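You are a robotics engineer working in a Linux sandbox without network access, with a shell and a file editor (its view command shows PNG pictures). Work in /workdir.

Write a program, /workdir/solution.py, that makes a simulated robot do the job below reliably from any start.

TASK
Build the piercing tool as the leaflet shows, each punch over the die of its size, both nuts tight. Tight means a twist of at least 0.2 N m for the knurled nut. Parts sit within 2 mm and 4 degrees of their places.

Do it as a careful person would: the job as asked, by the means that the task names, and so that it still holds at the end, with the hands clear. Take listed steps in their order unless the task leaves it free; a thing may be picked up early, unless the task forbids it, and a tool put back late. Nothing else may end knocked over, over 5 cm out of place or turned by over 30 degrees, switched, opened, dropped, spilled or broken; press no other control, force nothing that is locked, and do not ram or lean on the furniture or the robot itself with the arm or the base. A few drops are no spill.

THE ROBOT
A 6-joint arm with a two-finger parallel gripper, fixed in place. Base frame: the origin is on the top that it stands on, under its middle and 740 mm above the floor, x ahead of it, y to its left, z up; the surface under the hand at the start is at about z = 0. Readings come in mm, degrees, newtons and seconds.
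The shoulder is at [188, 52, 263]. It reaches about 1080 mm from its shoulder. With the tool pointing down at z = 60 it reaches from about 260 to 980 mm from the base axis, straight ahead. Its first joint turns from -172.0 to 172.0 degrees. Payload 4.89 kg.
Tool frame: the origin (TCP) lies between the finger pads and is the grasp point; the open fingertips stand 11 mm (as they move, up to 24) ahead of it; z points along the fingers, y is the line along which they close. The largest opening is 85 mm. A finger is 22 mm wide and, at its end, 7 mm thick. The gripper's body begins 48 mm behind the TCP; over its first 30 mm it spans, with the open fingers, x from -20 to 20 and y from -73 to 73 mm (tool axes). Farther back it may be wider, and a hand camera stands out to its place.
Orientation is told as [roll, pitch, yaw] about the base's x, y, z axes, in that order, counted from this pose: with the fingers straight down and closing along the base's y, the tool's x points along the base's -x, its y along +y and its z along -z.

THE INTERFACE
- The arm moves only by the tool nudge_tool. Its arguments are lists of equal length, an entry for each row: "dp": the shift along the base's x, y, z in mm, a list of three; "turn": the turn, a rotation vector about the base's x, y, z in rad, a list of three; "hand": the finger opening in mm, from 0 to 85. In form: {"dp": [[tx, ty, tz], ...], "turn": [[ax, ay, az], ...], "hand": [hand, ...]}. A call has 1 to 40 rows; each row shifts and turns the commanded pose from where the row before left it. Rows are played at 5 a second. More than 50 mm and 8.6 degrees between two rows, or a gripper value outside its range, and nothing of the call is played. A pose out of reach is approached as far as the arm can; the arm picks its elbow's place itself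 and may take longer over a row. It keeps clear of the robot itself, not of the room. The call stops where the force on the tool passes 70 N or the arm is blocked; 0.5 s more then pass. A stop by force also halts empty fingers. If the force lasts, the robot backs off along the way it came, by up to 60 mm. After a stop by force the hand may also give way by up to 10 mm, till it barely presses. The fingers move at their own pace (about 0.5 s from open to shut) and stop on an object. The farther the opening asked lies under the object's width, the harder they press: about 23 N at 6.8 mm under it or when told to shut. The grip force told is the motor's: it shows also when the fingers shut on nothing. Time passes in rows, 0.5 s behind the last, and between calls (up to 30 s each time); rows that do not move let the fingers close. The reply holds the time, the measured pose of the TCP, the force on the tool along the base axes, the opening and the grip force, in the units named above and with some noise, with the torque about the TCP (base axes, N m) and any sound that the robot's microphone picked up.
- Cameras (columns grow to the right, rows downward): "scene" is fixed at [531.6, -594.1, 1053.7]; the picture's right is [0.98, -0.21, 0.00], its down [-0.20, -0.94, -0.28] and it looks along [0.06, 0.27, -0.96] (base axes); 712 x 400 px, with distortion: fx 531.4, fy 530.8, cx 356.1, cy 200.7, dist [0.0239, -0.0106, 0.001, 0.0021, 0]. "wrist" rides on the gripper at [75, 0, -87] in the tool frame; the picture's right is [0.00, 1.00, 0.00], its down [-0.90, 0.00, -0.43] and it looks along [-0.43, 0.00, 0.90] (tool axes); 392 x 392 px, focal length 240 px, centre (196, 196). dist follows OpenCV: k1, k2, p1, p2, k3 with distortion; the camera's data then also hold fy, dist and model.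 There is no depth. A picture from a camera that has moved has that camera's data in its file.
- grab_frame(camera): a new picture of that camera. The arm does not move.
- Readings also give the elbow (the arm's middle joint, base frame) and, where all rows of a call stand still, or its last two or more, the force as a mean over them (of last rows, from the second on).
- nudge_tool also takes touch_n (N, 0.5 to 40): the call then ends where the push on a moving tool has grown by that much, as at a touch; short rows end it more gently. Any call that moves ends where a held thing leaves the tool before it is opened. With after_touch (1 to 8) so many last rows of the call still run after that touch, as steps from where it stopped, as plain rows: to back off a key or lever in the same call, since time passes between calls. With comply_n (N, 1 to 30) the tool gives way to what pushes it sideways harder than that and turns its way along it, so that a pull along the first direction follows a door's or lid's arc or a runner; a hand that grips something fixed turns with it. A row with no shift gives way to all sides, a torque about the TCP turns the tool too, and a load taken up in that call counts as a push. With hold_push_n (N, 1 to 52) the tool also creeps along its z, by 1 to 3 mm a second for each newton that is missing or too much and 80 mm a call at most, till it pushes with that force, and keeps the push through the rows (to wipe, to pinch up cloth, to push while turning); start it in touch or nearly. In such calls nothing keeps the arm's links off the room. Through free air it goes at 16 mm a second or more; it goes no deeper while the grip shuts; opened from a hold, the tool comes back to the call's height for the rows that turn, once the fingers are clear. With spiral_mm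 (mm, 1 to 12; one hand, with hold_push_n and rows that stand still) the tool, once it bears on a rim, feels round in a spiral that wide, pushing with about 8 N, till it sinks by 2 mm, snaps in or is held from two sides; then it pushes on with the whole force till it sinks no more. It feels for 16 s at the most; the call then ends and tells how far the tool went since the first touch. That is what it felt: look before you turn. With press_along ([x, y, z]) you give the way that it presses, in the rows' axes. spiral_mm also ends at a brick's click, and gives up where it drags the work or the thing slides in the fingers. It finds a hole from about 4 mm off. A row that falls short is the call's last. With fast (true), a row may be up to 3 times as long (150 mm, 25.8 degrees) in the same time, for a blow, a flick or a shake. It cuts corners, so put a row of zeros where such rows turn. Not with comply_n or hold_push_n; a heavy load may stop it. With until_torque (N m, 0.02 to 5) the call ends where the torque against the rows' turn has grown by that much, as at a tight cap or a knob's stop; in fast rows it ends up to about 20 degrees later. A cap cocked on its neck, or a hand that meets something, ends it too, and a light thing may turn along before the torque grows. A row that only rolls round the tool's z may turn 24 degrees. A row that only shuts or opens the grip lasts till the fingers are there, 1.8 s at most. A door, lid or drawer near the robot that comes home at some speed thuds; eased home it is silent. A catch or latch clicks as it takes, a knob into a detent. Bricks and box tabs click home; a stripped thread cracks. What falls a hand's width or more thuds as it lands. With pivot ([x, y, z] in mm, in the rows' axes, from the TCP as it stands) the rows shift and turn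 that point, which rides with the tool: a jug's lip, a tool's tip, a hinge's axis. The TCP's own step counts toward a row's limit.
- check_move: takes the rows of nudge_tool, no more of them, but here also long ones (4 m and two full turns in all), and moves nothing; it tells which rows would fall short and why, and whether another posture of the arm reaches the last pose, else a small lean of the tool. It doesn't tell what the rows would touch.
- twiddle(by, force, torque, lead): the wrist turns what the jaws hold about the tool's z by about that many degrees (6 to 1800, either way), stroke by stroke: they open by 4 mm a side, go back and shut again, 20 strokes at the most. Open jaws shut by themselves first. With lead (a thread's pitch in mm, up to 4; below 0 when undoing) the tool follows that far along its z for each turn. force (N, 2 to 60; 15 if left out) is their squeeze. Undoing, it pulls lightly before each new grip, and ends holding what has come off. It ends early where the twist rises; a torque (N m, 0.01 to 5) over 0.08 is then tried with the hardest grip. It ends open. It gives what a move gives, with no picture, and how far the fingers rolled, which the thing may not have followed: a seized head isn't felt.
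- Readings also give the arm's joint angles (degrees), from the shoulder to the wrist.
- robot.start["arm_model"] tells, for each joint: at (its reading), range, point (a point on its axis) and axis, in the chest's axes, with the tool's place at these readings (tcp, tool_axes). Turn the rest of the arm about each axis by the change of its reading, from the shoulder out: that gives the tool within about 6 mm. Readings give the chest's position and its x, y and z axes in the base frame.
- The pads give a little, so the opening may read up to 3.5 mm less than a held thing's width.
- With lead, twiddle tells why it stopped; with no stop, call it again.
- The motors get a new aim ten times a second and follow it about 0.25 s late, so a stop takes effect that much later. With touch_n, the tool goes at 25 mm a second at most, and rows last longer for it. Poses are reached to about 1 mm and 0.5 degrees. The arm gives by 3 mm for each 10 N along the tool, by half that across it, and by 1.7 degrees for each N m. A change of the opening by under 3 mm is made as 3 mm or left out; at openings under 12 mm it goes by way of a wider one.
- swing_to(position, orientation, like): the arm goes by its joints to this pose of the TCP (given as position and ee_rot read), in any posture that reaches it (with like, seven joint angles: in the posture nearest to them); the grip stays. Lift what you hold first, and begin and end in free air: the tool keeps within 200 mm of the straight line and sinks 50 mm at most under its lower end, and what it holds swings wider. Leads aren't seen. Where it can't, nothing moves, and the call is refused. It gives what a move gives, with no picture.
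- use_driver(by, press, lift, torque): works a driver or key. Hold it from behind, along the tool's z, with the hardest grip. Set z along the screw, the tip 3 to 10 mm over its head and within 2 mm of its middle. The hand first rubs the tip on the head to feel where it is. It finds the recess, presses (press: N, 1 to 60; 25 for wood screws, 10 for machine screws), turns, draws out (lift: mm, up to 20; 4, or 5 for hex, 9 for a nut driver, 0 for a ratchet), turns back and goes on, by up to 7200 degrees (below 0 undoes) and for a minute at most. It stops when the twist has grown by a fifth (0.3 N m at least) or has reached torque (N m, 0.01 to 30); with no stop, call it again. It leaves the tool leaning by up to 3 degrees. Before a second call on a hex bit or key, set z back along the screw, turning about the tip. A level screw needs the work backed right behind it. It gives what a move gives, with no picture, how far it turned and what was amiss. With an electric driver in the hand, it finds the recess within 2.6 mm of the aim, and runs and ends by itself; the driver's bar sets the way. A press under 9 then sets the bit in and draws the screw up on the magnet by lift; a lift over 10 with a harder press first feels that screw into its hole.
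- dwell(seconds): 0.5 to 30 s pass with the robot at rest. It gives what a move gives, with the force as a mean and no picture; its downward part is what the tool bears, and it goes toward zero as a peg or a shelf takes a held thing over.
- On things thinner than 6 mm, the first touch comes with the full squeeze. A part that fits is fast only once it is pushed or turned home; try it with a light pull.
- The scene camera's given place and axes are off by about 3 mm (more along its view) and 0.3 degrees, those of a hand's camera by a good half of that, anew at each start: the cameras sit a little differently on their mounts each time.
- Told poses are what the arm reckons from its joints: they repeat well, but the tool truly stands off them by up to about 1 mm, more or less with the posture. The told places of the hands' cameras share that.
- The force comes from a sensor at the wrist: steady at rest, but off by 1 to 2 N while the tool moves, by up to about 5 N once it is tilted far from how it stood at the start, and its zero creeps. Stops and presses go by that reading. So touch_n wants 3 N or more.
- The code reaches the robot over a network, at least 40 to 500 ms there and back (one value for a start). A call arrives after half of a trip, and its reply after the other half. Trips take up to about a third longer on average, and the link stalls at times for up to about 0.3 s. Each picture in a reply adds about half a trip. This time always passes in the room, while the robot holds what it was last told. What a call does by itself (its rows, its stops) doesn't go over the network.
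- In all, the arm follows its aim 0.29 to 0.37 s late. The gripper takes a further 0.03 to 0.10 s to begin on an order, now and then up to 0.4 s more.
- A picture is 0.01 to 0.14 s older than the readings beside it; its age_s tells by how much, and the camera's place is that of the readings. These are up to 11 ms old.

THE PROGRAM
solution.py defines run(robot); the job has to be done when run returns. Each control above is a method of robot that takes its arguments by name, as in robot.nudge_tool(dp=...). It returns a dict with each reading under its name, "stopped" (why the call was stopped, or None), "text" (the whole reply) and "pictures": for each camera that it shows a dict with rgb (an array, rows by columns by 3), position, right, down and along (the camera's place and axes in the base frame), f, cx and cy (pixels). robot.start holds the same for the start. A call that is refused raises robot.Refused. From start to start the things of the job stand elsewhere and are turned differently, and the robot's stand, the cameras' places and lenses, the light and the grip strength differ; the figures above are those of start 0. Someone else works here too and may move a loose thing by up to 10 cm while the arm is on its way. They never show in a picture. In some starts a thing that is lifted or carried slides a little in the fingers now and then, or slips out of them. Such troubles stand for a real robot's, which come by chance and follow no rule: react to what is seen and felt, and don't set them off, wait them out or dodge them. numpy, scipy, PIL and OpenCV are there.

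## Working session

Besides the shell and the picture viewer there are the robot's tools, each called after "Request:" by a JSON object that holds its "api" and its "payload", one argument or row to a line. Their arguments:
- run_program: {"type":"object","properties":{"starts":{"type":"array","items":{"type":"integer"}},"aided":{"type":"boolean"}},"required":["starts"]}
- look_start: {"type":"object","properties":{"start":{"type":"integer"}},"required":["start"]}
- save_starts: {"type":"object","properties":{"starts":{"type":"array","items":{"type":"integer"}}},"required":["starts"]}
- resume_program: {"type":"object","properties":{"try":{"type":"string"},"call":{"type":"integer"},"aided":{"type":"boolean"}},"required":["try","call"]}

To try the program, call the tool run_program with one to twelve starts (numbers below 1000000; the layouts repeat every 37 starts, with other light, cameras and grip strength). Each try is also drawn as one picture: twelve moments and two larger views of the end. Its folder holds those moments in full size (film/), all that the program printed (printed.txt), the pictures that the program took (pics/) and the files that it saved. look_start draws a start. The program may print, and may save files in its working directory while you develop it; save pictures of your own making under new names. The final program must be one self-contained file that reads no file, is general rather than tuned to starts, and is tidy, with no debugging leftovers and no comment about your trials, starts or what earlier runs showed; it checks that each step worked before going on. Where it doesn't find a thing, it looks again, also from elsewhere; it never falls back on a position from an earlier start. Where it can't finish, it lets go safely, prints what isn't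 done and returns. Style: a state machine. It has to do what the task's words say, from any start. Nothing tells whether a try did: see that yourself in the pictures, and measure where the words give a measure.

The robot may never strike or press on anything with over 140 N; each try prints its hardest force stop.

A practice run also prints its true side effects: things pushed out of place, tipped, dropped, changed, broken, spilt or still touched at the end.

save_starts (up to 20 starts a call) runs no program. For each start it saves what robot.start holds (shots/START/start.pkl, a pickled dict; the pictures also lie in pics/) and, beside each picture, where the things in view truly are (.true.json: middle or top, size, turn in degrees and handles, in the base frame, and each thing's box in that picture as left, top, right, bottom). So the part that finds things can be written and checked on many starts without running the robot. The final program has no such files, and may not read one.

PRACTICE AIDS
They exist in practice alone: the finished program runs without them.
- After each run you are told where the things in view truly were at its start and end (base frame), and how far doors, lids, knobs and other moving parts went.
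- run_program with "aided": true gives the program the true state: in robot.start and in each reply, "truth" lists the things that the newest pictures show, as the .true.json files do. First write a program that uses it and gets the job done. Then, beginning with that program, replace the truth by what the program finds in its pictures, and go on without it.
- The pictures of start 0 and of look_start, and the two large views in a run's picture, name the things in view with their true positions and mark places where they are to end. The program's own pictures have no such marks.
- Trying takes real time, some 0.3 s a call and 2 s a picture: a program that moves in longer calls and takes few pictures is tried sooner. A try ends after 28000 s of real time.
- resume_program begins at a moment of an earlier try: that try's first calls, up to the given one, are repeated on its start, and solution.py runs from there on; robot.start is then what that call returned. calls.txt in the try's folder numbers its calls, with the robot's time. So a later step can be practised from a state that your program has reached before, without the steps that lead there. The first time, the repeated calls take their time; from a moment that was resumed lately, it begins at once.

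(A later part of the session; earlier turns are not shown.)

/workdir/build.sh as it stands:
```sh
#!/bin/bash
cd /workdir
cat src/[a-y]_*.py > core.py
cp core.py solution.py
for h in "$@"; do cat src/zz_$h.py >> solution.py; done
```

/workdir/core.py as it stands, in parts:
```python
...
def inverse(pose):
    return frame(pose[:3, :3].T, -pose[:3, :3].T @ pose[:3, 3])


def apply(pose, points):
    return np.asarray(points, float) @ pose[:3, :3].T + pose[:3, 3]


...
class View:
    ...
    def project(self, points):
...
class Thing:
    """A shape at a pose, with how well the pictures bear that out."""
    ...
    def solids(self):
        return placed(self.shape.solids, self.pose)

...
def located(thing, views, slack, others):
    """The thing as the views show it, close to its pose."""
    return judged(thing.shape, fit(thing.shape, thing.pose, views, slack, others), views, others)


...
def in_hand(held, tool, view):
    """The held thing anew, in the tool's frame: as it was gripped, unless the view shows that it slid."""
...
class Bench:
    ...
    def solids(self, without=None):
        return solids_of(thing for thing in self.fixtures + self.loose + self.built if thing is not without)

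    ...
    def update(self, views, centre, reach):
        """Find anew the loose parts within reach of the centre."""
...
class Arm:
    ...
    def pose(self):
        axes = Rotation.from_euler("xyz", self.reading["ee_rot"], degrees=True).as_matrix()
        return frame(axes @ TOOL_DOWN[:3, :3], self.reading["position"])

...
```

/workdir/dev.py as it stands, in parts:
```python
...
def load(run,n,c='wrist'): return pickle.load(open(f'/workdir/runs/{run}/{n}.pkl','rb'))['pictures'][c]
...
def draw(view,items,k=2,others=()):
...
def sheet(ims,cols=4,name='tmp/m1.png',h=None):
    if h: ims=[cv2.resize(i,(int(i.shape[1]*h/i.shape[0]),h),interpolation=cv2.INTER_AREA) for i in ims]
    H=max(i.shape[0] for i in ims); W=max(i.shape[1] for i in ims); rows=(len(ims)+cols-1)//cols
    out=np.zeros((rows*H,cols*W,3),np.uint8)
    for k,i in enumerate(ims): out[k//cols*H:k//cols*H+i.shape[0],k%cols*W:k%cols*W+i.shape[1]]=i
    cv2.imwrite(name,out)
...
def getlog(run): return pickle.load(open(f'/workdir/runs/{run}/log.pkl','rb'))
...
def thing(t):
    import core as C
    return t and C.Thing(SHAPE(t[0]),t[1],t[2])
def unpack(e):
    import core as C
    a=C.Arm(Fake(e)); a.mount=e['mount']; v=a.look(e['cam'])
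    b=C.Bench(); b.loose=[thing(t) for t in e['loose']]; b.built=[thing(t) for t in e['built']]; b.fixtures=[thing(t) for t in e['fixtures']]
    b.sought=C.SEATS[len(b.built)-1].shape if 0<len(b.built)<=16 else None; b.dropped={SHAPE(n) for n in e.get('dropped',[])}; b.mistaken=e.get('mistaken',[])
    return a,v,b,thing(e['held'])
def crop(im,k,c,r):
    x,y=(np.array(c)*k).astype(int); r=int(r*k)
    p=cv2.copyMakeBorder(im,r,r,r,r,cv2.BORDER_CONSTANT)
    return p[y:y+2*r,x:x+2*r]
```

Request:
{"api": "run_program", "payload": {
  "starts": [11,12,15,16,17,23,24,26,32,35,36,50],
  "aided": true
}}

```text
start 11: the program ran to its end; ended at 907 s after 572 calls; force stops 0; side effects: none; picture: runs/022_start11/film.png
truly, at the start (base frame, mm): guide pillar middle [750.0, -240.0, 48.0], turned 0.0 degrees; guide pillar middle [795.0, -240.0, 48.0], turned 0.0 degrees; small die bush middle [835.0, -293.0, 9.0], turned 80.0 degrees; medium die bush middle [1010.0, -251.0, 9.0], turned -47.0 degrees; large die bush middle [947.0, -181.0, 9.0], turned 135.0 degrees; die plate middle [270.0, -298.0, 15.0], turned 0.0 degrees; stripper plate middle [270.0, -446.0, 15.0], turned 0.0 degrees; die spring middle [786.0, -466.0, 15.0], turned 153.0 degrees; die spring middle [696.0, -391.0, 15.0], turned 107.0 degrees; punch plate middle [270.0, -224.0, 29.0], turned 0.0 degrees; small punch middle [885.0, -240.0, 31.0], turned 0.0 degrees; medium punch middle [744.0, -412.0, 27.0], turned 118.0 degrees; large punch middle [890.0, -374.0, 27.0], turned 2.0 degrees; backing plate middle [270.0, -372.0, 15.0], turned 0.0 degrees; knurled nut middle [878.0, -495.0, 9.0], turned 22.0 degrees; knurled nut middle [778.0, -533.0, 9.0], turned 86.0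 degrees
truly, at the end (base frame, mm): guide pillar middle [478.0, -330.0, 48.0], turned -15.0 degrees; guide pillar middle [622.0, -330.0, 48.0], turned -4.0 degrees; die plate middle [550.0, -330.0, 27.0], turned 0.0 degrees; stripper plate middle [550.0, -330.0, 36.0], turned 0.0 degrees; die spring middle [478.0, -330.0, 56.0], turned 138.0 degrees; die spring middle [528.0, -349.0, 56.0], turned 100.0 degrees; punch plate middle [270.0, -224.0, 29.0], turned 0.0 degrees; small punch middle [885.0, -240.0, 31.0], turned 0.0 degrees; medium punch middle [744.0, -412.0, 27.0], turned 118.0 degrees; large punch middle [890.0, -374.0, 27.0], turned 2.0 degrees; backing plate middle [270.0, -372.0, 15.0], turned 0.0 degrees; knurled nut middle [878.0, -495.0, 9.0], turned 22.0 degrees; knurled nut middle [778.0, -533.0, 9.0], turned 86.0 degrees
aim: the held thing left the tool (test)
aim: the held thing left the tool (test)
aim: the held thing left the tool (test)
check: the die spring is not in its seat
search: the die spring is not to be seen
search: the die spring is not to be seen
approach: the die spring is out of reach
search: the die spring is not to be seen
search: the die spring is not to be seen
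search: the die spring is not to be seen
Not done: die spring, punch plate, small punch, medium punch, large punch, backing plate, knurled nut, knurled nut, tightening the nuts

start 12: the program ran to its end; ended at 672 s after 475 calls; force stops 0; side effects: none; picture: runs/022_start12/film.png
truly, at the start (base frame, mm): guide pillar middle [240.0, -350.0, 48.0], turned 90.0 degrees; guide pillar middle [240.0, -305.0, 48.0], turned 90.0 degrees; small die bush middle [461.0, -474.0, 9.0], turned 110.0 degrees; medium die bush middle [377.0, -274.0, 9.0], turned 3.0 degrees; large die bush middle [316.0, -409.0, 9.0], turned 127.0 degrees; die plate middle [298.0, -830.0, 15.0], turned 90.0 degrees; stripper plate middle [446.0, -830.0, 15.0], turned 90.0 degrees; die spring middle [131.0, -237.0, 15.0], turned 77.0 degrees; die spring middle [372.0, -391.0, 15.0], turned 48.0 degrees; punch plate middle [150.0, -841.0, 19.0], turned 5.0 degrees; small punch middle [240.0, -215.0, 31.0], turned 90.0 degrees; medium punch middle [214.0, -56.0, 27.0], turned -101.0 degrees; large punch middle [492.0, -386.0, 27.0], turned -11.0 degrees; backing plate middle [463.0, -549.0, 5.0], turned 28.0 degrees; knurled nut middle [328.0, -235.0, 9.0], turned 135.0 degrees; knurled nut middle [160.0, -365.0, 9.0], turned -130.0 degrees
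truly, at the end (base frame, mm): guide pillar middle [327.0, -630.0, 30.0], turned -161.0 degrees; guide pillar middle [200.0, -629.0, 44.0], turned 86.0 degrees; small die bush middle [461.0, -474.0, 9.0], turned 110.0 degrees; medium die bush middle [377.0, -274.0, 9.0], turned 3.0 degrees; large die bush middle [316.0, -409.0, 9.0], turned 127.0 degrees; die plate middle [298.0, -830.0, 15.0], turned 90.0 degrees; stripper plate middle [446.0, -830.0, 15.0], turned 90.0 degrees; die spring middle [131.0, -237.0, 15.0], turned 77.0 degrees; die spring middle [372.0, -391.0, 15.0], turned 48.0 degrees; punch plate middle [150.0, -841.0, 19.0], turned 5.0 degrees; small punch middle [240.0, -215.0, 31.0], turned 90.0 degrees; medium punch middle [214.0, -56.0, 27.0], turned -101.0 degrees; large punch middle [492.0, -386.0, 27.0], turned -11.0 degrees; backing plate middle [463.0, -549.0, 5.0], turned 28.0 degrees; knurled nut middle [328.0, -235.0, 9.0], turned 135.0 degrees; knurled nut middle [160.0, -365.0, 9.0], turned -130.0 degrees
aim: the held thing left the tool (test)
check: the guide pillar is not in its seat
insert: the guide pillar does not go home
insert: the guide pillar does not go home
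insert: the guide pillar does not go home
insert: the guide pillar does not go home
insert: the guide pillar does not go home
insert: the guide pillar does not go home
insert: the guide pillar does not go home
insert: the guide pillar does not go home
insert: the guide pillar does not go home
insert: the guide pillar does not go home
insert: the arm fell short
recover: the arm fell short
insert: the guide pillar does not go home
insert: the guide pillar does not go home
Not done: guide pillar, guide pillar, small die bush, medium die bush, large die bush, die plate, stripper plate, die spring, die spring, punch plate, small punch, medium punch, large punch, backing plate, knurled nut, knurled nut, tightening the nuts

start 15: the program ran to its end; ended at 378 s after 266 calls; force stops 0; side effects: die plate is still touched; picture: runs/022_start15/film.png
truly, at the start (base frame, mm): guide pillar middle [750.0, -240.0, 48.0], turned 0.0 degrees; guide pillar middle [795.0, -240.0, 48.0], turned 0.0 degrees; small die bush middle [702.0, -149.0, 9.0], turned -66.0 degrees; medium die bush middle [738.0, -461.0, 9.0], turned 87.0 degrees; large die bush middle [629.0, -136.0, 9.0], turned 161.0 degrees; die plate middle [269.0, -292.0, 15.0], turned -4.0 degrees; stripper plate middle [270.0, -446.0, 15.0], turned 0.0 degrees; die spring middle [776.0, -319.0, 15.0], turned 21.0 degrees; die spring middle [869.0, -172.0, 15.0], turned 68.0 degrees; punch plate middle [270.0, -224.0, 29.0], turned 0.0 degrees; small punch middle [885.0, -240.0, 31.0], turned 0.0 degrees; medium punch middle [811.0, -456.0, 27.0], turned 35.0 degrees; large punch middle [950.0, -315.0, 27.0], turned 118.0 degrees; backing plate middle [270.0, -372.0, 15.0], turned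 0.0 degrees; knurled nut middle [1029.0, -387.0, 9.0], turned 176.0 degrees; knurled nut middle [596.0, -502.0, 9.0], turned -1.0 degrees
truly, at the end (base frame, mm): guide pillar middle [622.0, -330.0, 48.0], turned -11.0 degrees; guide pillar middle [478.0, -330.0, 48.0], turned -34.0 degrees; small die bush middle [530.0, -322.0, 31.0], turned -97.0 degrees; medium die bush middle [548.0, -330.0, 23.0], turned 102.0 degrees; large die bush middle [591.0, -293.0, 31.0], turned 149.0 degrees; die plate middle [549.0, -328.0, 116.0], turned 0.0 degrees; stripper plate middle [270.0, -446.0, 15.0], turned 0.0 degrees; die spring middle [776.0, -319.0, 15.0], turned 21.0 degrees; die spring middle [869.0, -172.0, 15.0], turned 68.0 degrees; punch plate middle [270.0, -224.0, 29.0], turned 0.0 degrees; small punch middle [885.0, -240.0, 31.0], turned 0.0 degrees; medium punch middle [811.0, -456.0, 27.0], turned 35.0 degrees; large punch middle [950.0, -315.0, 27.0], turned 118.0 degrees; backing plate middle [270.0, -372.0, 15.0], turned 0.0 degrees; knurled nut middle [1029.0, -387.0, 9.0], turned 176.0 degrees; knurled nut middle [596.0, -502.0, 9.0], turned -1.0 degrees
aim: the held thing left the tool (test)
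insert: the medium die bush does not go home
insert: the medium die bush does not go home
insert: the medium die bush does not go home
aim: the held thing left the tool (test)
insert: the die plate does not go home
insert: the die plate does not go home
insert: the die plate does not go home
Traceback (most recent call last):
  File "solution.py", line 1786, in run
    try: tap.job.run()
         ~~~~~~~~~~~^^
  File "solution.py", line 1276, in run
    state = state()
  File "solution.py", line 1762, in g
    nxt = f(self)
  File "solution.py", line 1545, in stage
    for rest in rests(self.held)]
                ~~~~~^^^^^^^^^^^
  File "solution.py", line 1170, in rests
    poses = [np.eye(4)] + [shape.lying] * isinstance(shape, Turned) if held.score > LOST else []
                           ^^^^^^^^^^^
AttributeError: 'Plate' object has no attribute 'lying'

start 16: the program ran to its end; ended at 743 s after 548 calls; force stops 0; side effects: none; picture: runs/022_start16/film.png
truly, at the start (base frame, mm): guide pillar middle [750.0, -240.0, 48.0], turned 0.0 degrees; guide pillar middle [795.0, -240.0, 48.0], turned 0.0 degrees; small die bush middle [871.0, -315.0, 9.0], turned -97.0 degrees; medium die bush middle [1062.0, -221.0, 9.0], turned 2.0 degrees; large die bush middle [990.0, -143.0, 9.0], turned -22.0 degrees; die plate middle [268.0, -313.0, 15.0], turned 0.0 degrees; stripper plate middle [270.0, -446.0, 15.0], turned 0.0 degrees; die spring middle [577.0, -250.0, 15.0], turned 103.0 degrees; die spring middle [879.0, -431.0, 15.0], turned 29.0 degrees; punch plate middle [270.0, -224.0, 29.0], turned 0.0 degrees; small punch middle [885.0, -240.0, 31.0], turned 0.0 degrees; medium punch middle [721.0, -417.0, 27.0], turned 132.0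 degrees; large punch middle [683.0, -468.0, 27.0], turned -100.0 degrees; backing plate middle [270.0, -372.0, 15.0], turned 0.0 degrees; knurled nut middle [861.0, -166.0, 9.0], turned -40.0 degrees; knurled nut middle [925.0, -303.0, 9.0], turned 89.0 degrees
truly, at the end (base frame, mm): guide pillar middle [622.0, -330.0, 48.0], turned -15.0 degrees; guide pillar middle [492.0, -353.0, 30.0], turned -64.0 degrees; small die bush middle [531.0, -460.0, 9.0], turned 154.0 degrees; medium die bush middle [1062.0, -221.0, 9.0], turned 2.0 degrees; large die bush middle [990.0, -143.0, 9.0], turned -22.0 degrees; die plate middle [268.0, -313.0, 15.0], turned 0.0 degrees; stripper plate middle [270.0, -446.0, 15.0], turned 0.0 degrees; die spring middle [577.0, -250.0, 15.0], turned 103.0 degrees; die spring middle [882.0, -429.0, 15.0], turned 28.0 degrees; punch plate middle [270.0, -224.0, 29.0], turned 0.0 degrees; small punch middle [885.0, -240.0, 31.0], turned 0.0 degrees; medium punch middle [721.0, -417.0, 27.0], turned 132.0 degrees; large punch middle [683.0, -468.0, 27.0], turned -100.0 degrees; backing plate middle [270.0, -372.0, 15.0], turned 0.0 degrees; knurled nut middle [861.0, -166.0, 9.0], turned -40.0 degrees; knurled nut middle [925.0, -303.0, 9.0], turned 89.0 degrees
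aim: the held thing left the tool (test)
aim: the held thing left the tool (test)
insert: the small die bush does not go home
insert: the small die bush does not go home
insert: the small die bush does not go home
insert: the small die bush does not go home
insert: the small die bush does not go home
insert: the small die bush does not go home
insert: the small die bush does not go home
insert: the small die bush does not go home
insert: the small die bush does not go home
insert: the small die bush does not go home
insert: the small die bush does not go home
insert: the small die bush does not go home
Not done: small die bush, medium die bush, large die bush, die plate, stripper plate, die spring, die spring, punch plate, small punch, medium punch, large punch, backing plate, knurled nut, knurled nut, tightening the nuts

start 17: the program ran to its end; ended at 548 s after 366 calls; force stops 0; side effects: none; picture: runs/022_start17/film.png
truly, at the start (base frame, mm): guide pillar middle [750.0, -240.0, 48.0], turned 0.0 degrees; guide pillar middle [795.0, -240.0, 48.0], turned 0.0 degrees; small die bush middle [628.0, -502.0, 9.0], turned -60.0 degrees; medium die bush middle [756.0, -479.0, 9.0], turned 165.0 degrees; large die bush middle [817.0, -173.0, 9.0], turned 123.0 degrees; die plate middle [272.0, -307.0, 15.0], turned -3.0 degrees; stripper plate middle [270.0, -446.0, 15.0], turned 0.0 degrees; die spring middle [736.0, -321.0, 15.0], turned 173.0 degrees; die spring middle [989.0, -136.0, 15.0], turned -69.0 degrees; punch plate middle [512.0, -230.0, 19.0], turned 3.0 degrees; small punch middle [885.0, -240.0, 31.0], turned 0.0 degrees; medium punch middle [798.0, -460.0, 27.0], turned 47.0 degrees; large punch middle [705.0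, -472.0, 27.0], turned -170.0 degrees; backing plate middle [456.0, -463.0, 5.0], turned 165.0 degrees; knurled nut middle [866.0, -300.0, 9.0], turned -177.0 degrees; knurled nut middle [751.0, -131.0, 9.0], turned 93.0 degrees
truly, at the end (base frame, mm): guide pillar middle [478.0, -330.0, 48.0], turned -30.0 degrees; guide pillar middle [622.0, -330.0, 48.0], turned -15.0 degrees; small die bush middle [526.0, -330.0, 23.0], turned -78.0 degrees; medium die bush middle [548.0, -330.0, 23.0], turned 165.0 degrees; large die bush middle [574.0, -330.0, 23.0], turned 109.0 degrees; die plate middle [550.0, -330.0, 27.0], turned 0.0 degrees; stripper plate middle [556.0, -405.0, 5.0], turned -2.0 degrees; die spring middle [736.0, -321.0, 15.0], turned 173.0 degrees; die spring middle [989.0, -136.0, 15.0], turned -69.0 degrees; punch plate middle [512.0, -230.0, 19.0], turned 3.0 degrees; small punch middle [885.0, -240.0, 31.0], turned 0.0 degrees; medium punch middle [798.0, -460.0, 27.0], turned 47.0 degrees; large punch middle [705.0, -472.0, 27.0], turned -170.0 degrees; backing plate middle [456.0, -463.0, 5.0], turned 165.0 degrees; knurled nut middle [866.0, -300.0, 9.0], turned -177.0 degrees; knurled nut middle [751.0, -131.0, 9.0], turned 93.0 degrees
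aim: the held thing left the tool (test)
sight: the small die bush is not as it was
aim: the held thing left the tool (test)
approach: the stripper plate is out of reach
approach: the stripper plate is out of reach
approach: the stripper plate is out of reach
approach: the stripper plate is out of reach
approach: the stripper plate is out of reach
approach: the stripper plate is out of reach
approach: the stripper plate is out of reach
approach: the stripper plate is out of reach
approach: the stripper plate is out of reach
search: the stripper plate is not to be seen
approach: the stripper plate is out of reach
approach: the stripper plate is out of reach
approach: the stripper plate is out of reach
approach: the stripper plate is out of reach
approach: the stripper plate is out of reach
approach: the stripper plate is out of reach
search: the stripper plate is not to be seen
Not done: stripper plate, die spring, die spring, punch plate, small punch, medium punch, large punch, backing plate, knurled nut, knurled nut, tightening the nuts

start 23: the program ran to its end; ended at 1060 s after 652 calls; force stops 0; side effects: none; picture: runs/022_start23/film.png
truly, at the start (base frame, mm): guide pillar middle [750.0, -240.0, 48.0], turned 0.0 degrees; guide pillar middle [795.0, -240.0, 48.0], turned 0.0 degrees; small die bush middle [588.0, -411.0, 9.0], turned 117.0 degrees; medium die bush middle [934.0, -515.0, 9.0], turned -81.0 degrees; large die bush middle [489.0, -457.0, 9.0], turned -51.0 degrees; die plate middle [270.0, -298.0, 15.0], turned 0.0 degrees; stripper plate middle [270.0, -446.0, 15.0], turned 0.0 degrees; die spring middle [842.0, -311.0, 15.0], turned 115.0 degrees; die spring middle [723.0, -384.0, 15.0], turned -140.0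 degrees; punch plate middle [343.0, -222.0, 28.0], turned 9.0 degrees; small punch middle [885.0, -240.0, 31.0], turned 0.0 degrees; medium punch middle [702.0, -438.0, 27.0], turned -159.0 degrees; large punch middle [693.0, -208.0, 27.0], turned -93.0 degrees; backing plate middle [270.0, -372.0, 15.0], turned 0.0 degrees; knurled nut middle [566.0, -466.0, 9.0], turned 148.0 degrees; knurled nut middle [656.0, -451.0, 9.0], turned 89.0 degrees
truly, at the end (base frame, mm): guide pillar middle [622.0, -330.0, 48.0], turned -6.0 degrees; guide pillar middle [478.0, -330.0, 48.0], turned -29.0 degrees; small die bush middle [506.0, -296.0, 29.0], turned -115.0 degrees; medium die bush middle [892.0, -267.0, 8.0], turned -96.0 degrees; die plate middle [550.0, -330.0, 27.0], turned 0.0 degrees; stripper plate middle [550.0, -330.0, 36.0], turned 0.0 degrees; die spring middle [539.0, -341.0, 56.0], turned 115.0 degrees; die spring middle [479.0, -330.0, 56.0], turned -154.0 degrees; punch plate middle [343.0, -222.0, 28.0], turned 9.0 degrees; small punch middle [885.0, -240.0, 31.0], turned 0.0 degrees; medium punch middle [702.0, -438.0, 27.0], turned -159.0 degrees; large punch middle [693.0, -208.0, 27.0], turned -93.0 degrees; backing plate middle [270.0, -372.0, 15.0], turned 0.0 degrees; knurled nut middle [566.0, -466.0, 9.0], turned 148.0 degrees; knurled nut middle [656.0, -451.0, 9.0], turned 89.0 degrees
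aim: the held thing left the tool (test)
aim: the held thing left the tool (test)
sight: the medium die bush is not as it was
aim: the held thing left the tool (test)
approach: the medium die bush is out of reach
approach: the medium die bush is out of reach
approach: the medium die bush is out of reach
search: the medium die bush is not to be seen
approach: the medium die bush is out of reach
SKIP medium die bush
aim: the held thing left the tool (test)
check: the die spring is not in its seat
search: the die spring is not to be seen
search: the die spring is not to be seen
search: the die spring is not to be seen
search: the die spring is not to be seen
search: the die spring is not to be seen
Not done: die spring, punch plate, small punch, medium punch, large punch, backing plate, knurled nut, knurled nut, tightening the nuts

start 24: the program ran to its end; ended at 1381 s after 978 calls; force stops 0; side effects: die small on the floor; picture: runs/022_start24/film.png
truly, at the start (base frame, mm): guide pillar middle [750.0, -140.0, 48.0], turned 0.0 degrees; guide pillar middle [795.0, -140.0, 48.0], turned 0.0 degrees; small die bush middle [798.0, -417.0, 9.0], turned -45.0 degrees; medium die bush middle [1056.0, -238.0, 9.0], turned -50.0 degrees; large die bush middle [656.0, -60.0, 9.0], turned -14.0 degrees; die plate middle [270.0, -227.0, 15.0], turned -2.0 degrees; stripper plate middle [270.0, -346.0, 15.0], turned 0.0 degrees; die spring middle [567.0, -386.0, 15.0], turned 7.0 degrees; die spring middle [963.0, -281.0, 15.0], turned 15.0 degrees; punch plate middle [385.0, -99.0, 25.0], turned -157.0 degrees; small punch middle [885.0, -140.0, 31.0], turned 0.0 degrees; medium punch middle [724.0, -224.0, 27.0], turned -4.0 degrees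; large punch middle [617.0, -64.0, 27.0], turned -75.0 degrees; backing plate middle [449.0, -360.0, 5.0], turned 143.0 degrees; knurled nut middle [645.0, -363.0, 9.0], turned 63.0 degrees; knurled nut middle [779.0, -339.0, 9.0], turned 83.0 degrees
truly, at the end (base frame, mm): guide pillar middle [478.0, -230.0, 48.0], turned -31.0 degrees; guide pillar middle [622.0, -230.0, 48.0], turned -14.0 degrees; large die bush middle [615.0, -46.0, 9.0], turned -23.0 degrees; die plate middle [550.0, -230.0, 27.0], turned 0.0 degrees; stripper plate middle [550.0, -230.0, 36.0], turned 0.0 degrees; punch plate middle [549.0, -230.0, 90.0], turned 0.0 degrees; backing plate middle [550.0, -231.0, 94.0], turned -180.0 degrees; knurled nut middle [590.0, -380.0, 9.0], turned -60.0 degrees; knurled nut middle [503.0, -230.0, 114.0], turned 63.0 degrees; tool bolster middle [550.0, -230.0, 11.0], turned 0.0 degrees
aim: the held thing left the tool (test)
sight: the small die bush is not as it was
approach: the small die bush is out of reach
approach: the small die bush is out of reach
approach: the small die bush is out of reach
approach: the small die bush is out of reach
approach: the small die bush is out of reach
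sight: the small die bush is not as it was
sight: the small die bush is not as it was
search: the small die bush is not to be seen
SKIP small die bush
pick: the fingers missed the medium die bush
sight: the medium die bush is not as it was
aim: the held thing left the tool (test)
sight: the large die bush is not as it was
sight: the large die bush is not as it was
approach: the large die bush is out of reach
search: the large die bush is not to be seen
approach: the large die bush is out of reach
sight: the large die bush is not as it was
SKIP large die bush
aim: the held thing left the tool (test)
aim: the held thing left the tool (test)
sight: the knurled nut is not as it was
Not done: knurled nut, tightening the nuts

start 26: the program ran to its end; ended at 648 s after 397 calls; force stops 0; side effects: none; picture: runs/022_start26/film.png
truly, at the start (base frame, mm): guide pillar middle [750.0, -240.0, 48.0], turned 0.0 degrees; guide pillar middle [795.0, -240.0, 48.0], turned 0.0 degrees; small die bush middle [682.0, -375.0, 9.0], turned 35.0 degrees; medium die bush middle [547.0, -480.0, 9.0], turned 8.0 degrees; large die bush middle [673.0, -223.0, 9.0], turned -121.0 degrees; die plate middle [268.0, -283.0, 15.0], turned -1.0 degrees; stripper plate middle [270.0, -446.0, 15.0], turned 0.0 degrees; die spring middle [612.0, -423.0, 15.0], turned 76.0 degrees; die spring middle [870.0, -439.0, 15.0], turned -67.0 degrees; punch plate middle [539.0, -202.0, 19.0], turned 12.0 degrees; small punch middle [885.0, -240.0, 31.0], turned 0.0 degrees; medium punch middle [749.0, -381.0, 27.0], turned -74.0 degrees; large punch middle [563.0, -409.0, 27.0], turned 68.0 degrees; backing plate middle [244.0, -377.0, 12.0], turned -1.0 degrees;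 knurled nut middle [887.0, -349.0, 9.0], turned -132.0 degrees; knurled nut middle [725.0, -334.0, 9.0], turned 12.0 degrees
truly, at the end (base frame, mm): guide pillar middle [478.0, -330.0, 48.0], turned -32.0 degrees; guide pillar middle [622.0, -330.0, 48.0], turned -157.0 degrees; die plate middle [550.0, -330.0, 27.0], turned 0.0 degrees; stripper plate middle [550.0, -330.0, 36.0], turned 0.0 degrees; punch plate middle [549.0, -330.0, 90.0], turned 0.0 degrees; backing plate middle [549.0, -330.0, 94.0], turned 0.0 degrees; knurled nut middle [503.0, -329.0, 114.0], turned -137.0 degrees; knurled nut middle [595.0, -330.0, 114.0], turned 12.0 degrees; tool bolster middle [550.0, -330.0, 11.0], turned 0.0 degrees; piercing tool leaflet middle [486.0, -31.0, 133.0], turned 5.0 degrees
aim: the held thing left the tool (test)
sight: the large die bush is not as it was
approach: the punch plate is out of reach
aim: the held thing left the tool (test)
aim: the held thing left the tool (test)
The piercing tool is built and both nuts are tight.

start 32: the program ran to its end; ended at 788 s after 494 calls; force stops 0; side effects: none; picture: runs/022_start32/film.png
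truly, at the start (base frame, mm): guide pillar middle [240.0, -350.0, 48.0], turned 90.0 degrees; guide pillar middle [240.0, -305.0, 48.0], turned 90.0 degrees; small die bush middle [514.0, -308.0, 9.0], turned 57.0 degrees; medium die bush middle [244.0, -657.0, 9.0], turned 112.0 degrees; large die bush middle [460.0, -294.0, 9.0], turned -131.0 degrees; die plate middle [298.0, -830.0, 15.0], turned 90.0 degrees; stripper plate middle [446.0, -830.0, 15.0], turned 90.0 degrees; die spring middle [481.0, -364.0, 15.0], turned 127.0 degrees; die spring middle [167.0, -132.0, 15.0], turned -75.0 degrees; punch plate middle [224.0, -830.0, 29.0], turned 90.0 degrees; small punch middle [240.0, -215.0, 31.0], turned 90.0 degrees; medium punch middle [307.0, -407.0, 27.0], turned 158.0 degrees; large punch middle [246.0, -507.0, 27.0], turned -62.0 degrees; backing plate middle [466.0, -669.0, 5.0], turned -21.0 degrees; knurled nut middle [406.0, -249.0, 9.0], turned -4.0 degrees; knurled nut middle [360.0, -51.0, 9.0], turned -145.0 degrees
truly, at the end (base frame, mm): guide pillar middle [330.0, -622.0, 48.0], turned 95.0 degrees; guide pillar middle [439.0, -308.0, 8.0], turned 180.0 degrees; small die bush middle [514.0, -308.0, 9.0], turned 57.0 degrees; medium die bush middle [244.0, -657.0, 9.0], turned 112.0 degrees; large die bush middle [460.0, -294.0, 9.0], turned -131.0 degrees; die plate middle [298.0, -830.0, 15.0], turned 90.0 degrees; stripper plate middle [446.0, -830.0, 15.0], turned 90.0 degrees; die spring middle [481.0, -364.0, 15.0], turned 127.0 degrees; die spring middle [167.0, -132.0, 15.0], turned -75.0 degrees; punch plate middle [224.0, -830.0, 29.0], turned 90.0 degrees; small punch middle [240.0, -215.0, 31.0], turned 90.0 degrees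; medium punch middle [307.0, -407.0, 27.0], turned 158.0 degrees; large punch middle [246.0, -507.0, 27.0], turned -62.0 degrees; backing plate middle [466.0, -669.0, 5.0], turned -21.0 degrees; knurled nut middle [406.0, -249.0, 9.0], turned -4.0 degrees; knurled nut middle [360.0, -51.0, 9.0], turned -145.0 degrees
aim: the held thing left the tool (test)
approach: the guide pillar is out of reach
approach: the guide pillar is out of reach
sight: the guide pillar is not as it was
approach: the guide pillar is out of reach
sight: the guide pillar is not as it was
sight: the guide pillar is not as it was
sight: the guide pillar is not as it was
sight: the guide pillar is not as it was
sight: the guide pillar is not as it was
approach: the guide pillar is out of reach
approach: the guide pillar is out of reach
approach: the guide pillar is out of reach
sight: the guide pillar is not as it was
sight: the guide pillar is not as it was
sight: the guide pillar is not as it was
search: the guide pillar is not to be seen
approach: the guide pillar is out of reach
search: the guide pillar is not to be seen
Not done: guide pillar, small die bush, medium die bush, large die bush, die plate, stripper plate, die spring, die spring, punch plate, small punch, medium punch, large punch, backing plate, knurled nut, knurled nut, tightening the nuts

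start 35: the program ran to its end; ended at 1073 s after 560 calls; force stops 0; side effects: none; picture: runs/022_start35/film.png
truly, at the start (base frame, mm): guide pillar middle [240.0, -350.0, 48.0], turned 90.0 degrees; guide pillar middle [240.0, -305.0, 48.0], turned 90.0 degrees; small die bush middle [169.0, -388.0, 9.0], turned -155.0 degrees; medium die bush middle [187.0, -290.0, 9.0], turned 58.0 degrees; large die bush middle [283.0, -114.0, 9.0], turned -47.0 degrees; die plate middle [298.0, -830.0, 15.0], turned 90.0 degrees; stripper plate middle [446.0, -830.0, 15.0], turned 90.0 degrees; die spring middle [357.0, -341.0, 15.0], turned -87.0 degrees; die spring middle [293.0, -364.0, 15.0], turned 21.0 degrees; punch plate middle [150.0, -884.0, 25.0], turned -36.0 degrees; small punch middle [240.0, -215.0, 31.0], turned 90.0 degrees; medium punch middle [476.0, -143.0, 27.0], turned 128.0 degrees; large punch middle [364.0, -276.0, 27.0], turned -48.0 degrees; backing plate middle [461.0, -615.0, 5.0], turned -87.0 degrees; knurled nut middle [422.0, -515.0, 9.0], turned -101.0 degrees; knurled nut middle [193.0, -433.0, 9.0], turned 121.0 degrees
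truly, at the end (base frame, mm): guide pillar middle [330.0, -622.0, 48.0], turned 90.0 degrees; guide pillar middle [330.0, -478.0, 48.0], turned 91.0 degrees; die plate middle [330.0, -550.0, 27.0], turned 90.0 degrees; stripper plate middle [330.0, -550.0, 36.0], turned 90.0 degrees; die spring middle [344.0, -579.0, 56.0], turned -91.0 degrees; die spring middle [330.0, -623.0, 56.0], turned 21.0 degrees; punch plate middle [150.0, -884.0, 25.0], turned -36.0 degrees; small punch middle [240.0, -215.0, 31.0], turned 90.0 degrees; medium punch middle [476.0, -143.0, 27.0], turned 128.0 degrees; large punch middle [364.0, -276.0, 27.0], turned -48.0 degrees; backing plate middle [461.0, -615.0, 5.0], turned -87.0 degrees; knurled nut middle [422.0, -515.0, 9.0], turned -101.0 degrees; knurled nut middle [193.0, -433.0, 9.0], turned 121.0 degrees; piercing tool leaflet middle [43.0, -478.0, 133.0], turned 91.0 degrees
aim: the held thing left the tool (test)
search: the die spring is not to be seen
search: the die spring is not to be seen
search: the die spring is not to be seen
search: the die spring is not to be seen
search: the die spring is not to be seen
Not done: die spring, punch plate, small punch, medium punch, large punch, backing plate, knurled nut, knurled nut, tightening the nuts

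start 36: the program ran to its end; ended at 480 s after 342 calls; force stops 0; side effects: die small is still touched; picture: runs/022_start36/film.png
truly, at the start (base frame, mm): guide pillar middle [148.0, 347.0, 48.0], turned -135.0 degrees; guide pillar middle [117.0, 315.0, 48.0], turned -135.0 degrees; small die bush middle [152.0, 399.0, 9.0], turned 118.0 degrees; medium die bush middle [301.0, 397.0, 9.0], turned -100.0 degrees; large die bush middle [-60.0, 316.0, 9.0], turned 157.0 degrees; die plate middle [432.0, 741.0, 15.0], turned -135.0 degrees; stripper plate middle [342.0, 832.0, 15.0], turned -135.0 degrees; die spring middle [-121.0, 380.0, 15.0], turned 141.0 degrees; die spring middle [-17.0, 422.0, 15.0], turned 73.0 degrees; punch plate middle [562.0, 657.0, 26.0], turned 130.0 degrees; small punch middle [53.0, 251.0, 31.0], turned -135.0 degrees; medium punch middle [-79.0, 245.0, 27.0], turned -88.0 degrees; large punch middle [14.0, 522.0, 27.0], turned -136.0 degrees; backing plate middle [265.0, 859.0, 5.0], turned -138.0 degrees; knurled nut middle [174.0, 269.0, 9.0], turned 166.0 degrees; knurled nut middle [139.0, 633.0, 9.0], turned 71.0 degrees
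truly, at the end (base frame, mm): guide pillar middle [175.0, 501.0, 48.0], turned -7.0 degrees; guide pillar middle [277.0, 602.0, 48.0], turned -135.0 degrees; small die bush middle [351.0, 552.0, 9.0], turned 68.0 degrees; large die bush middle [-60.0, 316.0, 9.0], turned 157.0 degrees; die plate middle [432.0, 741.0, 15.0], turned -135.0 degrees; stripper plate middle [342.0, 832.0, 15.0], turned -135.0 degrees; die spring middle [-121.0, 380.0, 15.0], turned 141.0 degrees; die spring middle [-17.0, 422.0, 15.0], turned 73.0 degrees; punch plate middle [562.0, 657.0, 26.0], turned 130.0 degrees; small punch middle [53.0, 251.0, 31.0], turned -135.0 degrees; medium punch middle [-79.0, 245.0, 27.0], turned -88.0 degrees; large punch middle [14.0, 522.0, 27.0], turned -136.0 degrees; backing plate middle [265.0, 859.0, 5.0], turned -138.0 degrees; knurled nut middle [174.0, 269.0, 9.0], turned 166.0 degrees; knurled nut middle [139.0, 633.0, 9.0], turned 71.0 degrees; tool bolster middle [226.0, 552.0, 11.0], turned -135.0 degrees
aim: the held thing left the tool (test)
aim: the held thing left the tool (test)
sight: the small die bush is not as it was
stage: the spot is not bare
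stage: the spot is not bare
stage: the spot is not bare
stage: the spot is not bare
stage: the spot is not bare
stage: the spot is not bare
stage: the spot is not bare
stage: the spot is not bare
stage: the spot is not bare
stage: the spot is not bare
stage: the spot is not bare
stage: the spot is not bare
stage: the spot is not bare
stage: the spot is not bare
stage: the spot is not bare
stage: the spot is not bare
stage: the spot is not bare
stage: the spot is not bare
stage: the spot is not bare
stage: the spot is not bare
stage: the spot is not bare
stage: the spot is not bare
stage: the spot is not bare
give_up: the spot is not bare
Not done: small die bush, medium die bush, large die bush, die plate, stripper plate, die spring, die spring, punch plate, small punch, medium punch, large punch, backing plate, knurled nut, knurled nut, tightening the nuts

start 50: the program ran to its end; ended at 877 s after 559 calls; force stops 0; side effects: none; picture: runs/022_start50/film.png
truly, at the start (base frame, mm): guide pillar middle [346.0, -148.0, 48.0], turned 135.0 degrees; guide pillar middle [315.0, -117.0, 48.0], turned 135.0 degrees; small die bush middle [230.0, 127.0, 9.0], turned 44.0 degrees; medium die bush middle [358.0, -209.0, 9.0], turned -172.0 degrees; large die bush middle [175.0, -82.0, 9.0], turned 74.0 degrees; die plate middle [728.0, -449.0, 15.0], turned 136.0 degrees; stripper plate middle [832.0, -342.0, 15.0], turned 135.0 degrees; die spring middle [571.0, -59.0, 15.0], turned 67.0 degrees; die spring middle [517.0, -18.0, 15.0], turned 9.0 degrees; punch plate middle [670.0, -509.0, 29.0], turned 136.0 degrees; small punch middle [251.0, -53.0, 31.0], turned 135.0 degrees; medium punch middle [352.0, -85.0, 27.0], turned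 34.0 degrees; large punch middle [471.0, 76.0, 27.0], turned 89.0 degrees; backing plate middle [779.0, -395.0, 15.0], turned 135.0 degrees; knurled nut middle [375.0, -24.0, 9.0], turned -141.0 degrees; knurled nut middle [378.0, 72.0, 9.0], turned 116.0 degrees
truly, at the end (base frame, mm): guide pillar middle [501.0, -175.0, 48.0], turned -47.0 degrees; guide pillar middle [603.0, -277.0, 48.0], turned 166.0 degrees; medium die bush middle [434.0, -284.0, 9.0], turned -168.0 degrees; large die bush middle [347.0, -249.0, 10.0], turned -49.0 degrees; die plate middle [552.0, -227.0, 27.0], turned 135.0 degrees; stripper plate middle [552.0, -226.0, 36.0], turned 135.0 degrees; die spring middle [500.0, -175.0, 56.0], turned 60.0 degrees; die spring middle [603.0, -278.0, 56.0], turned -6.0 degrees; punch plate middle [650.0, -181.0, 13.0], turned 136.0 degrees; small punch middle [251.0, -53.0, 31.0], turned 135.0 degrees; medium punch middle [352.0, -85.0, 27.0], turned 34.0 degrees; large punch middle [471.0, 76.0, 27.0], turned 89.0 degrees; backing plate middle [779.0, -395.0, 15.0], turned 135.0 degrees; knurled nut middle [375.0, -24.0, 9.0], turned -141.0 degrees; knurled nut middle [378.0, 72.0, 9.0], turned 116.0 degrees; piercing tool leaflet middle [283.0, -439.0, 133.0], turned 145.0 degrees
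aim: the held thing left the tool (test)
sight: the guide pillar is not as it was
aim: the held thing left the tool (test)
aim: the held thing left the tool (test)
sight: the large die bush is not as it was
sight: the large die bush is not as it was
sight: the large die bush is not as it was
sight: the large die bush is not as it was
sight: the large die bush is not as it was
sight: the large die bush is not as it was
sight: the large die bush is not as it was
sight: the large die bush is not as it was
sight: the large die bush is not as it was
sight: the large die bush is not as it was
SKIP large die bush
aim: the held thing left the tool (test)
aim: the held thing left the tool (test)
sight: the punch plate is not as it was
sight: the punch plate is not as it was
sight: the punch plate is not as it was
search: the punch plate is not to be seen
sight: the punch plate is not as it was
sight: the punch plate is not as it was
sight: the punch plate is not as it was
search: the punch plate is not to be seen
sight: the punch plate is not as it was
sight: the punch plate is not as it was
search: the punch plate is not to be seen
Not done: punch plate, small punch, medium punch, large punch, backing plate, knurled nut, knurled nut, tightening the nuts
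```

```bash
cd /workdir; cat > t_drops.py <<'E'
from dev import *; import core as C, sys, re
np.set_printoptions(precision=0,suppress=True,linewidth=200)
def drops(pat):
  for d in sorted(glob.glob(f'runs/{pat}*')):
    if not os.path.exists(d+'/moves.pkl'): continue
    M=pickle.load(open(d+'/moves.pkl','rb')); L=getlog(d[5:])
    for k,m in enumerate(M):
        h=m['args'].get('hand',[0])
        if (m['stopped'] and 'left the tool' in m['stopped']) or (m['tag']=='aim' and h[-1]>h[0]+5):
            e=[e for e in L if e['n']<m['n']][-1]; name=e['part'][0]; nb=len(e['built'])
            before=[t['centre'] for x in L if x['n']<m['n'] and x['truth'] for t in x['truth'] if t['name']==name]
            later=[x for x in L if x['n']>m['n'] and len(x['built'])==nb]
            T=[(x,t) for x in later if x['truth'] for t in x['truth'] if t['name']==name]
            new=[(x,t) for x,t in T if all(np.linalg.norm(np.array(t['centre'])-b)>2.5 for b in before)]
            yield d[5:],m,name,e,later,(new or T or [(None,None)])[0][1],any(len(x['built'])>nb for x in L)
if __name__=='__main__':
  for pat in sys.argv[1:]:
    for run,m,name,e,later,t,ok in drops(pat):
        Bi=C.inverse(e['built'][0][1])
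        print(run[4:],m['n'],name,'hand',C.apply(Bi,m['position']),'->',t and (C.apply(Bi,t['centre']),t['tilt']),'pics',len(later),'' if ok else 'FAIL')
E
python3 t_drops.py 022
```

```text
start11 92 guide pillar hand [171.  44. 151.] -> (array([71.,  0., 86.]), 0) pics 4 
start11 140 medium die bush hand [221.   6. 152.] -> (array([334., -89.,   9.]), 180) pics 4 
start11 225 die spring hand [-71.  -1. 142.] -> (array([-23., -19.,  56.]), 0) pics 5 
start12 78 guide pillar hand [-72.   0. 126.] -> (array([-80.,   3.,  30.]), 90) pics 46 FAIL
start15 110 small die bush hand [-25.   0.  76.] -> (array([-14.,   7.,  31.]), 0) pics 1 
start15 203 large die bush hand [24. -1. 76.] -> (array([41., 37., 31.]), 0) pics 2 
start16 81 guide pillar hand [-73.   0. 176.] -> (array([-58., -22.,  30.]), 90) pics 2 
start16 114 small die bush hand [156. -11. 151.] -> (array([ 306., -100.,    9.]), 180) pics 51 FAIL
start17 108 small die bush hand [  63. -142.  100.] -> (array([  84., -173.,    7.]), 90) pics 7 
start17 208 stripper plate hand [  3. -61. 138.] -> (array([  6., -76.,   5.]), 0) pics 40 FAIL
start23 94 guide pillar hand [130.  36. 150.] -> (array([72., -0., 86.]), 0) pics 4 
start23 126 small die bush hand [-24.   0.  77.] -> (array([-46.,  31.,  29.]), 90) pics 2 
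start23 161 medium die bush hand [ 314. -156.  126.] -> (array([342.,  62.,   8.]), 90) pics 23 
start23 305 die spring hand [-72.  -0. 147.] -> (array([-11., -11.,  56.]), 0) pics 5 
start24 111 small die bush hand [ 176. -133.  101.] -> (array([ 397., -537., -731.]), 0) pics 42 
start24 338 large die bush hand [106. 161. 153.] -> (array([ 65., 184.,   9.]), 0) pics 26 
start24 571 backing plate hand [ -56. -104.  119.] -> (array([ -0., -60., 133.]), 1) pics 4 
start24 603 knurled nut hand [-26. -17. 153.] -> (array([  34., -131.,    9.]), 180) pics 4 
start26 90 guide pillar hand [134.  24. 151.] -> (array([127.,  21.,   8.]), 90) pics 4 
start26 260 punch plate hand [  2.  44. 141.] -> (array([ -1., -60., 130.]), 2) pics 4 
start26 356 knurled nut hand [338. -20. 123.] -> (array([-47.,   1., 138.]), 0) pics 4 
start32 94 guide pillar hand [170.  50. 176.] -> (array([ 242., -108.,    8.]), 90) pics 108 FAIL
start35 193 die spring hand [-48.  -8. 146.] -> (array([-30., -13.,  56.]), 0) pics 4 
start36 82 guide pillar hand [ 80.  44. 151.] -> (array([145.,  17.,   8.]), 90) pics 4 
start36 114 guide pillar hand [121.   0. 125.] -> (array([184.,  34.,   8.]), 90) pics 4 
start50 79 guide pillar hand [ 77.  49. 151.] -> (array([92., 92.,  8.]), 90) pics 4 
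start50 154 medium die bush hand [ 14.  18. 100.] -> (array([ 42., 124.,   9.]), 180) pics 2 
start50 171 large die bush hand [226.  96. 151.] -> (array([128., 161.,  10.]), 90) pics 11 
start50 268 die spring hand [ 31. -91. 114.] -> (array([-73.,   0., 126.]), 0) pics 4 
start50 316 punch plate hand [  1. -60. 135.] -> (array([ -38., -102.,   13.]), 125) pics 68 FAIL
```

```bash
cd /workdir; sed -n '/== 3/,$p' runs/022_start36/trace.txt | head -24 | cut -c1-230; echo; sed -n '/== 5/,/== 6/p' runs/022_start50/trace.txt | head -22 | cut -c1-200; echo;  sed -n '/== 4/,/== 6/p' runs/022_start24/trace.txt | grep -v "search #.* -$" | head -36 | cut -c1-200
```

```text
== 3 small die bush #138 t=161.9
  !! sight #140-141 t=168.1: the small die bush is not as it was 
  recover #141-143 
  sight #145-146 [137.7 372.2  -0. ] 0.68 err [-0.3  0.2 -0.5] tilt 0.0/0 lean 0 cost 5.5
  aim #150-153 held 0.43 d [ 1.8  0.  -9.2] 8.2 err [-0.  -7.6  9.8] tilt 8.4/2 | [bolster 0.73 [226.2 551.8   0.2]]
  aim #153-153 
      #159 nudge [4] pos [345.9, 487.3, 34.7] F [0.4, 0.6, 1.4] o 14.1 g 30.7  | stopped in row 14: touch 
  !! stage #153-159 t=194.5: the spot is not bare 
  recover #159-161 
  aim #161-161 
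      #167 nudge [4] pos [205.9, 713.8, 34.8] F [0.8, 0.9, 0.6] o 14.1 g 30.5  | stopped in row 14: touch 
  !! stage #161-167 t=207.9: the spot is not bare 
  recover #167-169 
  aim #169-169 
      #175 nudge [4] pos [77.6, 417.3, 34.6] F [-0.1, 1.7, 1.2] o 14.1 g 30.6  | stopped in row 13: touch 
  !! stage #169-175 t=220.3: the spot is not bare 
  recover #175-177 
  aim #177-177 
      #183 nudge [4] pos [64.4, 601.3, 34.8] F [0.7, 1.4, 1.4] o 14.1 g 30.8  | stopped in row 14: touch 
  !! stage #177-183 t=232.3: the spot is not bare 
  recover #183-185 
  aim #185-185 
      #191 nudge [4] pos [403.6, 571.7, 34.8] F [0.0, 1.4, 0.8] o 14.1 g 30.3  | stopped in row 14: touch 
  !! stage #185-191 t=245.7: the spot is not bare 

== 5 large die bush #163 t=220.6
  sight #165-166 [175.2 -81.9   0. ] 0.61 err [ 0.2  0.1 -0.5] tilt 0.0/0 lean 45 cost 11.3
      #171 nudge [] pos [323.7, -133.6, 150.6] F [-0.1, 1.2, 0.0] o 24.4 g 0.1  |  ['heard: thud']
  DROP large die bush row 6/17 at [233.4 101.4 124.3]
  !! aim #169-172 t=237.3: the held thing left the tool (test) 
  recover #172-176 
  search #176-179 [(array([ 349.2, -255.4,   10. ]), 0.39, 'err [ 2.2 -6.4  0. ] tilt 90.0/90')]
  !! sight #181-182 t=249.3: the large die bush is not as it was 
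  recover #182-184 
  !! sight #186-187 t=257.8: the large die bush is not as it was 
  recover #187-189 
  !! sight #191-192 t=265.9: the large die bush is not as it was 
  recover #192-194 
  !! sight #196-197 t=273.8: the large die bush is not as it was 
  recover #197-199 
  !! sight #201-202 t=281.8: the large die bush is not as it was 
  recover #202-204 
  !! sight #206-207 t=289.8: the large die bush is not as it was 
  recover #207-209 
  !! sight #211-212 t=297.7: the large die bush is not as it was 
  recover #212-214 
  !! sight #216-217 t=305.7: the large die bush is not as it was 

== 4 medium die bush #286 t=337.3
  sight #288-289 [1057.2 -238.6   -0. ] 0.56 err [ 1.2 -0.6 -0.5] tilt 0.0/0 lean 30 cost 11.6
  !! pick #289-292 t=349.7: the fingers missed the medium die bush 
  recover #292-294 
  !! sight #296-297 t=354.8: the medium die bush is not as it was 
  recover #297-299 
  sight #301-302 [1076.5 -286.5    0. ] 0.56 err [ 1.5 -1.5 -0.5] tilt 0.0/0 lean 45 cost 34.4
      #311 nudge [4] pos [802.8, -235.6, 34.2] F [0.5, -0.1, 0.3] o 16.8 g 24.0  | stopped in row 20: touch 
  stage #305-314 
  sight #316-317 [ 809.9 -239.7    0. ] 0.62 err [ 0.9 -0.7 -0.5] tilt 0.0/0 lean 0 cost 2.3
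  aim #320-323 held 0.58 d [-0.1 -0.  -0.3] 0.1 err [ 0.6 -0.4  0.2] tilt 0.2/0 | [bolster 0.67 [ 550.7 -230.7   -0. ]]
      #326 nudge [7] pos [548.3, -230.6, 47.6] F [0.3, 0.0, 0.9] o 16.8 g 23.4  | stopped in row 13: touch 
  insert #323-326 short 0.2
  check #329-330 [bush 0.63 [ 548.7 -230.7   14. ]] [bolster 0.76 [ 550.6 -230.4   -0.1]] err [ 0.8 -0.7 -0.5] tilt 0.0/0
== 5 large die bush #330 t=404.8
  sight #332-333 [657.4 -60.5  -0. ] 0.61 err [ 1.4 -0.5 -0.5] tilt 0.0/0 lean 20 cost 11.7
      #338 nudge [] pos [655.7, -69.5, 153.0] F [0.8, 1.0, -0.1] o 23.4 g 0.0  |  ['heard: thud']
  DROP large die bush row 3/36 at [105.2 156.6 124.5]
  !! aim #336-339 t=419.6: the held thing left the tool (test) 
  recover #339-343 
  search #349-352 [(array([615.3, -46.9,   8.5]), 0.62, 'err [ 0.3 -0.9 -0.5] tilt 0.0/0')]
  !! sight #354-355 t=437.6: the large die bush is not as it was 
  recover #355-357 
  search #363-366 [(array([615. , -46.5,   8.5]), 0.76, 'err [ 0.  -0.5 -0.5] tilt 0.0/0')]
  !! sight #368-369 t=450.2: the large die bush is not as it was 
  recover #369-371 
      check would fall short: row 10 (row 10: the arm would meet the robot's body; short by 14.0 mm and 1.0 degrees; no clear posture reaches the last p
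  search #401-405 [(array([ 215.1, -100.5,   10. ]), 0.45, 'err [-399.9  -54.5    1. ] tilt 90.0/0')]
  !! approach #405-405 t=492.9: the large die bush is out of reach 
  recover #405-407 
  !! search #413-418 t=522.1: the large die bush is not to be seen 
  recover #418-420 
  search #420-423 [(array([687.1,  32.9,  10. ]), 0.42, 'err [72.1 78.9  1. ] tilt 90.0/0')]
  !! approach #423-423 t=529.9: the large die bush is out of reach 
  recover #423-425 
  search #428-431 [(array([615.6, -46.6,   8.5]), 0.59, 'err [ 0.6 -0.6 -0.5] tilt 0.0/0')]
```

```bash
cd /workdir; cat > t_show.py <<'E'
# usage: t_show.py run:n[:name] ...  -> crops around the named thing (truth) with the current update() result
from dev import *; import core as C, sys
np.set_printoptions(precision=1,suppress=True,linewidth=200)
ims=[]
for a in sys.argv[1:]:
    run,n,*rest=a.split(':'); e=[e for e in getlog(run) if e['n']==int(n)][0]
    arm,v,b,h=unpack(e)
    if h and e['tag'] in('aim','stage'):
        f=C.in_hand(h,arm.pose,v); items=[(f.shape,arm.pose@f.pose,f'{f.score:.2f}')]; c=C.Thing(h.shape,arm.pose@h.pose).middle; r=110
    elif e['tag']=='check':
        s=C.located(C.Thing(b.sought,e['place']),[v],C.SEATED,b.solids()); items=[(s.shape,s.pose,f'{s.score:.2f}')]; c=s.middle; r=110
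    else:
        c=thing(e['part']).middle
        if rest:
            T=[t for t in e['truth'] if t['name']==b.sought.name]; c=np.array(T[int(rest[0])]['centre'],float)
        b.update([v],c,60); items=[(t.shape,t.pose,f'{t.score:.2f}') for t in b.loose if np.linalg.norm(t.middle-c)<100]; r=110
    print(a,e['tag'],[(i[0].name,C.Thing(*i[:2]).middle,i[1][:3,2].round(2),i[2]) for i in items if i[0] is b.sought],[(t['centre'],t['tilt'],t['yaw']) for t in e['truth'] or [] if t['name']==b.sought.name])
    ims.append(cv2.resize(crop(draw(v,items,3),3,v.project(c),r),(400,400),interpolation=cv2.INTER_AREA))
sheet(ims,4)
E
./build.sh dev; python3 t_show.py 022_start36:153 022_start50:182 022_start50:187 022_start24:289 022_start24:355 022_start15:114 022_start23:130 022_start16:85 2>&1 | cut -c1-250; python3 -c "
from dev import *
for r in ('022_start15','022_start23','022_start16'): print([(e['n'],e['tag']) for e in getlog(r) if e['tag']=='check'][:4])"
```

```text
022_start36:153 aim [('small die bush', array([243. , 567.4,  59.8]), array([0. , 0.1, 1. ]), '0.43')] [([243.0, 575.0, 50.0], 2, 96.0)]
022_start50:182 sight [('large die bush', array([ 346.1, -248.1,   10. ]), array([-0.7, -0.7,  0. ]), '0.52')] [([347.0, -249.0, 10.0], 90, -49.0)]
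022_start50:187 sight [('large die bush', array([ 347.5, -250.1,   10. ]), array([-0.7,  0.7, -0. ]), '0.40')] [([347.0, -249.0, 10.0], 90, -49.0)]
022_start24:289 sight [('medium die bush', array([1057.2, -238.6,    8.5]), array([0., 0., 1.]), '0.56')] [([1056.0, -238.0, 9.0], 0, -50.0)]
022_start24:355 sight [] [([615.0, -46.0, 9.0], 0, -23.0)]
Traceback (most recent call last):
  File "/workdir/t_show.py", line 6, in <module>
    run,n,*rest=a.split(':'); e=[e for e in getlog(run) if e['n']==int(n)][0]
                                ~~~~~~~~~~~~~~~~~~~~~~~~~~~~~~~~~~~~~~~~~~^^^
IndexError: list index out of range
[(86, 'check'), (102, 'check'), (116, 'check'), (195, 'check')]
[(86, 'check'), (118, 'check'), (132, 'check'), (135, 'check')]
[(87, 'check'), (90, 'check'), (106, 'check')]
```

```bash
cd /workdir; python3 t_show.py 022_start36:153 022_start50:182 022_start50:187 022_start24:289 022_start24:355 022_start15:116 022_start23:135 022_start16:90 2>&1 | tail -3| cut -c1-250
```

```text
022_start15:116 check [('small die bush', array([ 529. , -330.7,   22.6]), array([0., 0., 1.]), '0.39')] [([537.0, -323.0, 31.0], 0, -93.0)]
022_start23:135 check [('small die bush', array([ 526. , -329.3,   22.5]), array([0., 0., 1.]), '0.65')] [([505.0, -298.0, 29.0], 90, -115.0)]
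022_start16:90 check [('guide pillar', array([ 478.7, -330.5,   47.6]), array([-0.,  0.,  1.]), '0.34')] [([750.0, -240.0, 48.0], 0, 0.0), ([493.0, -352.0, 30.0], 90, -62.0)]
```

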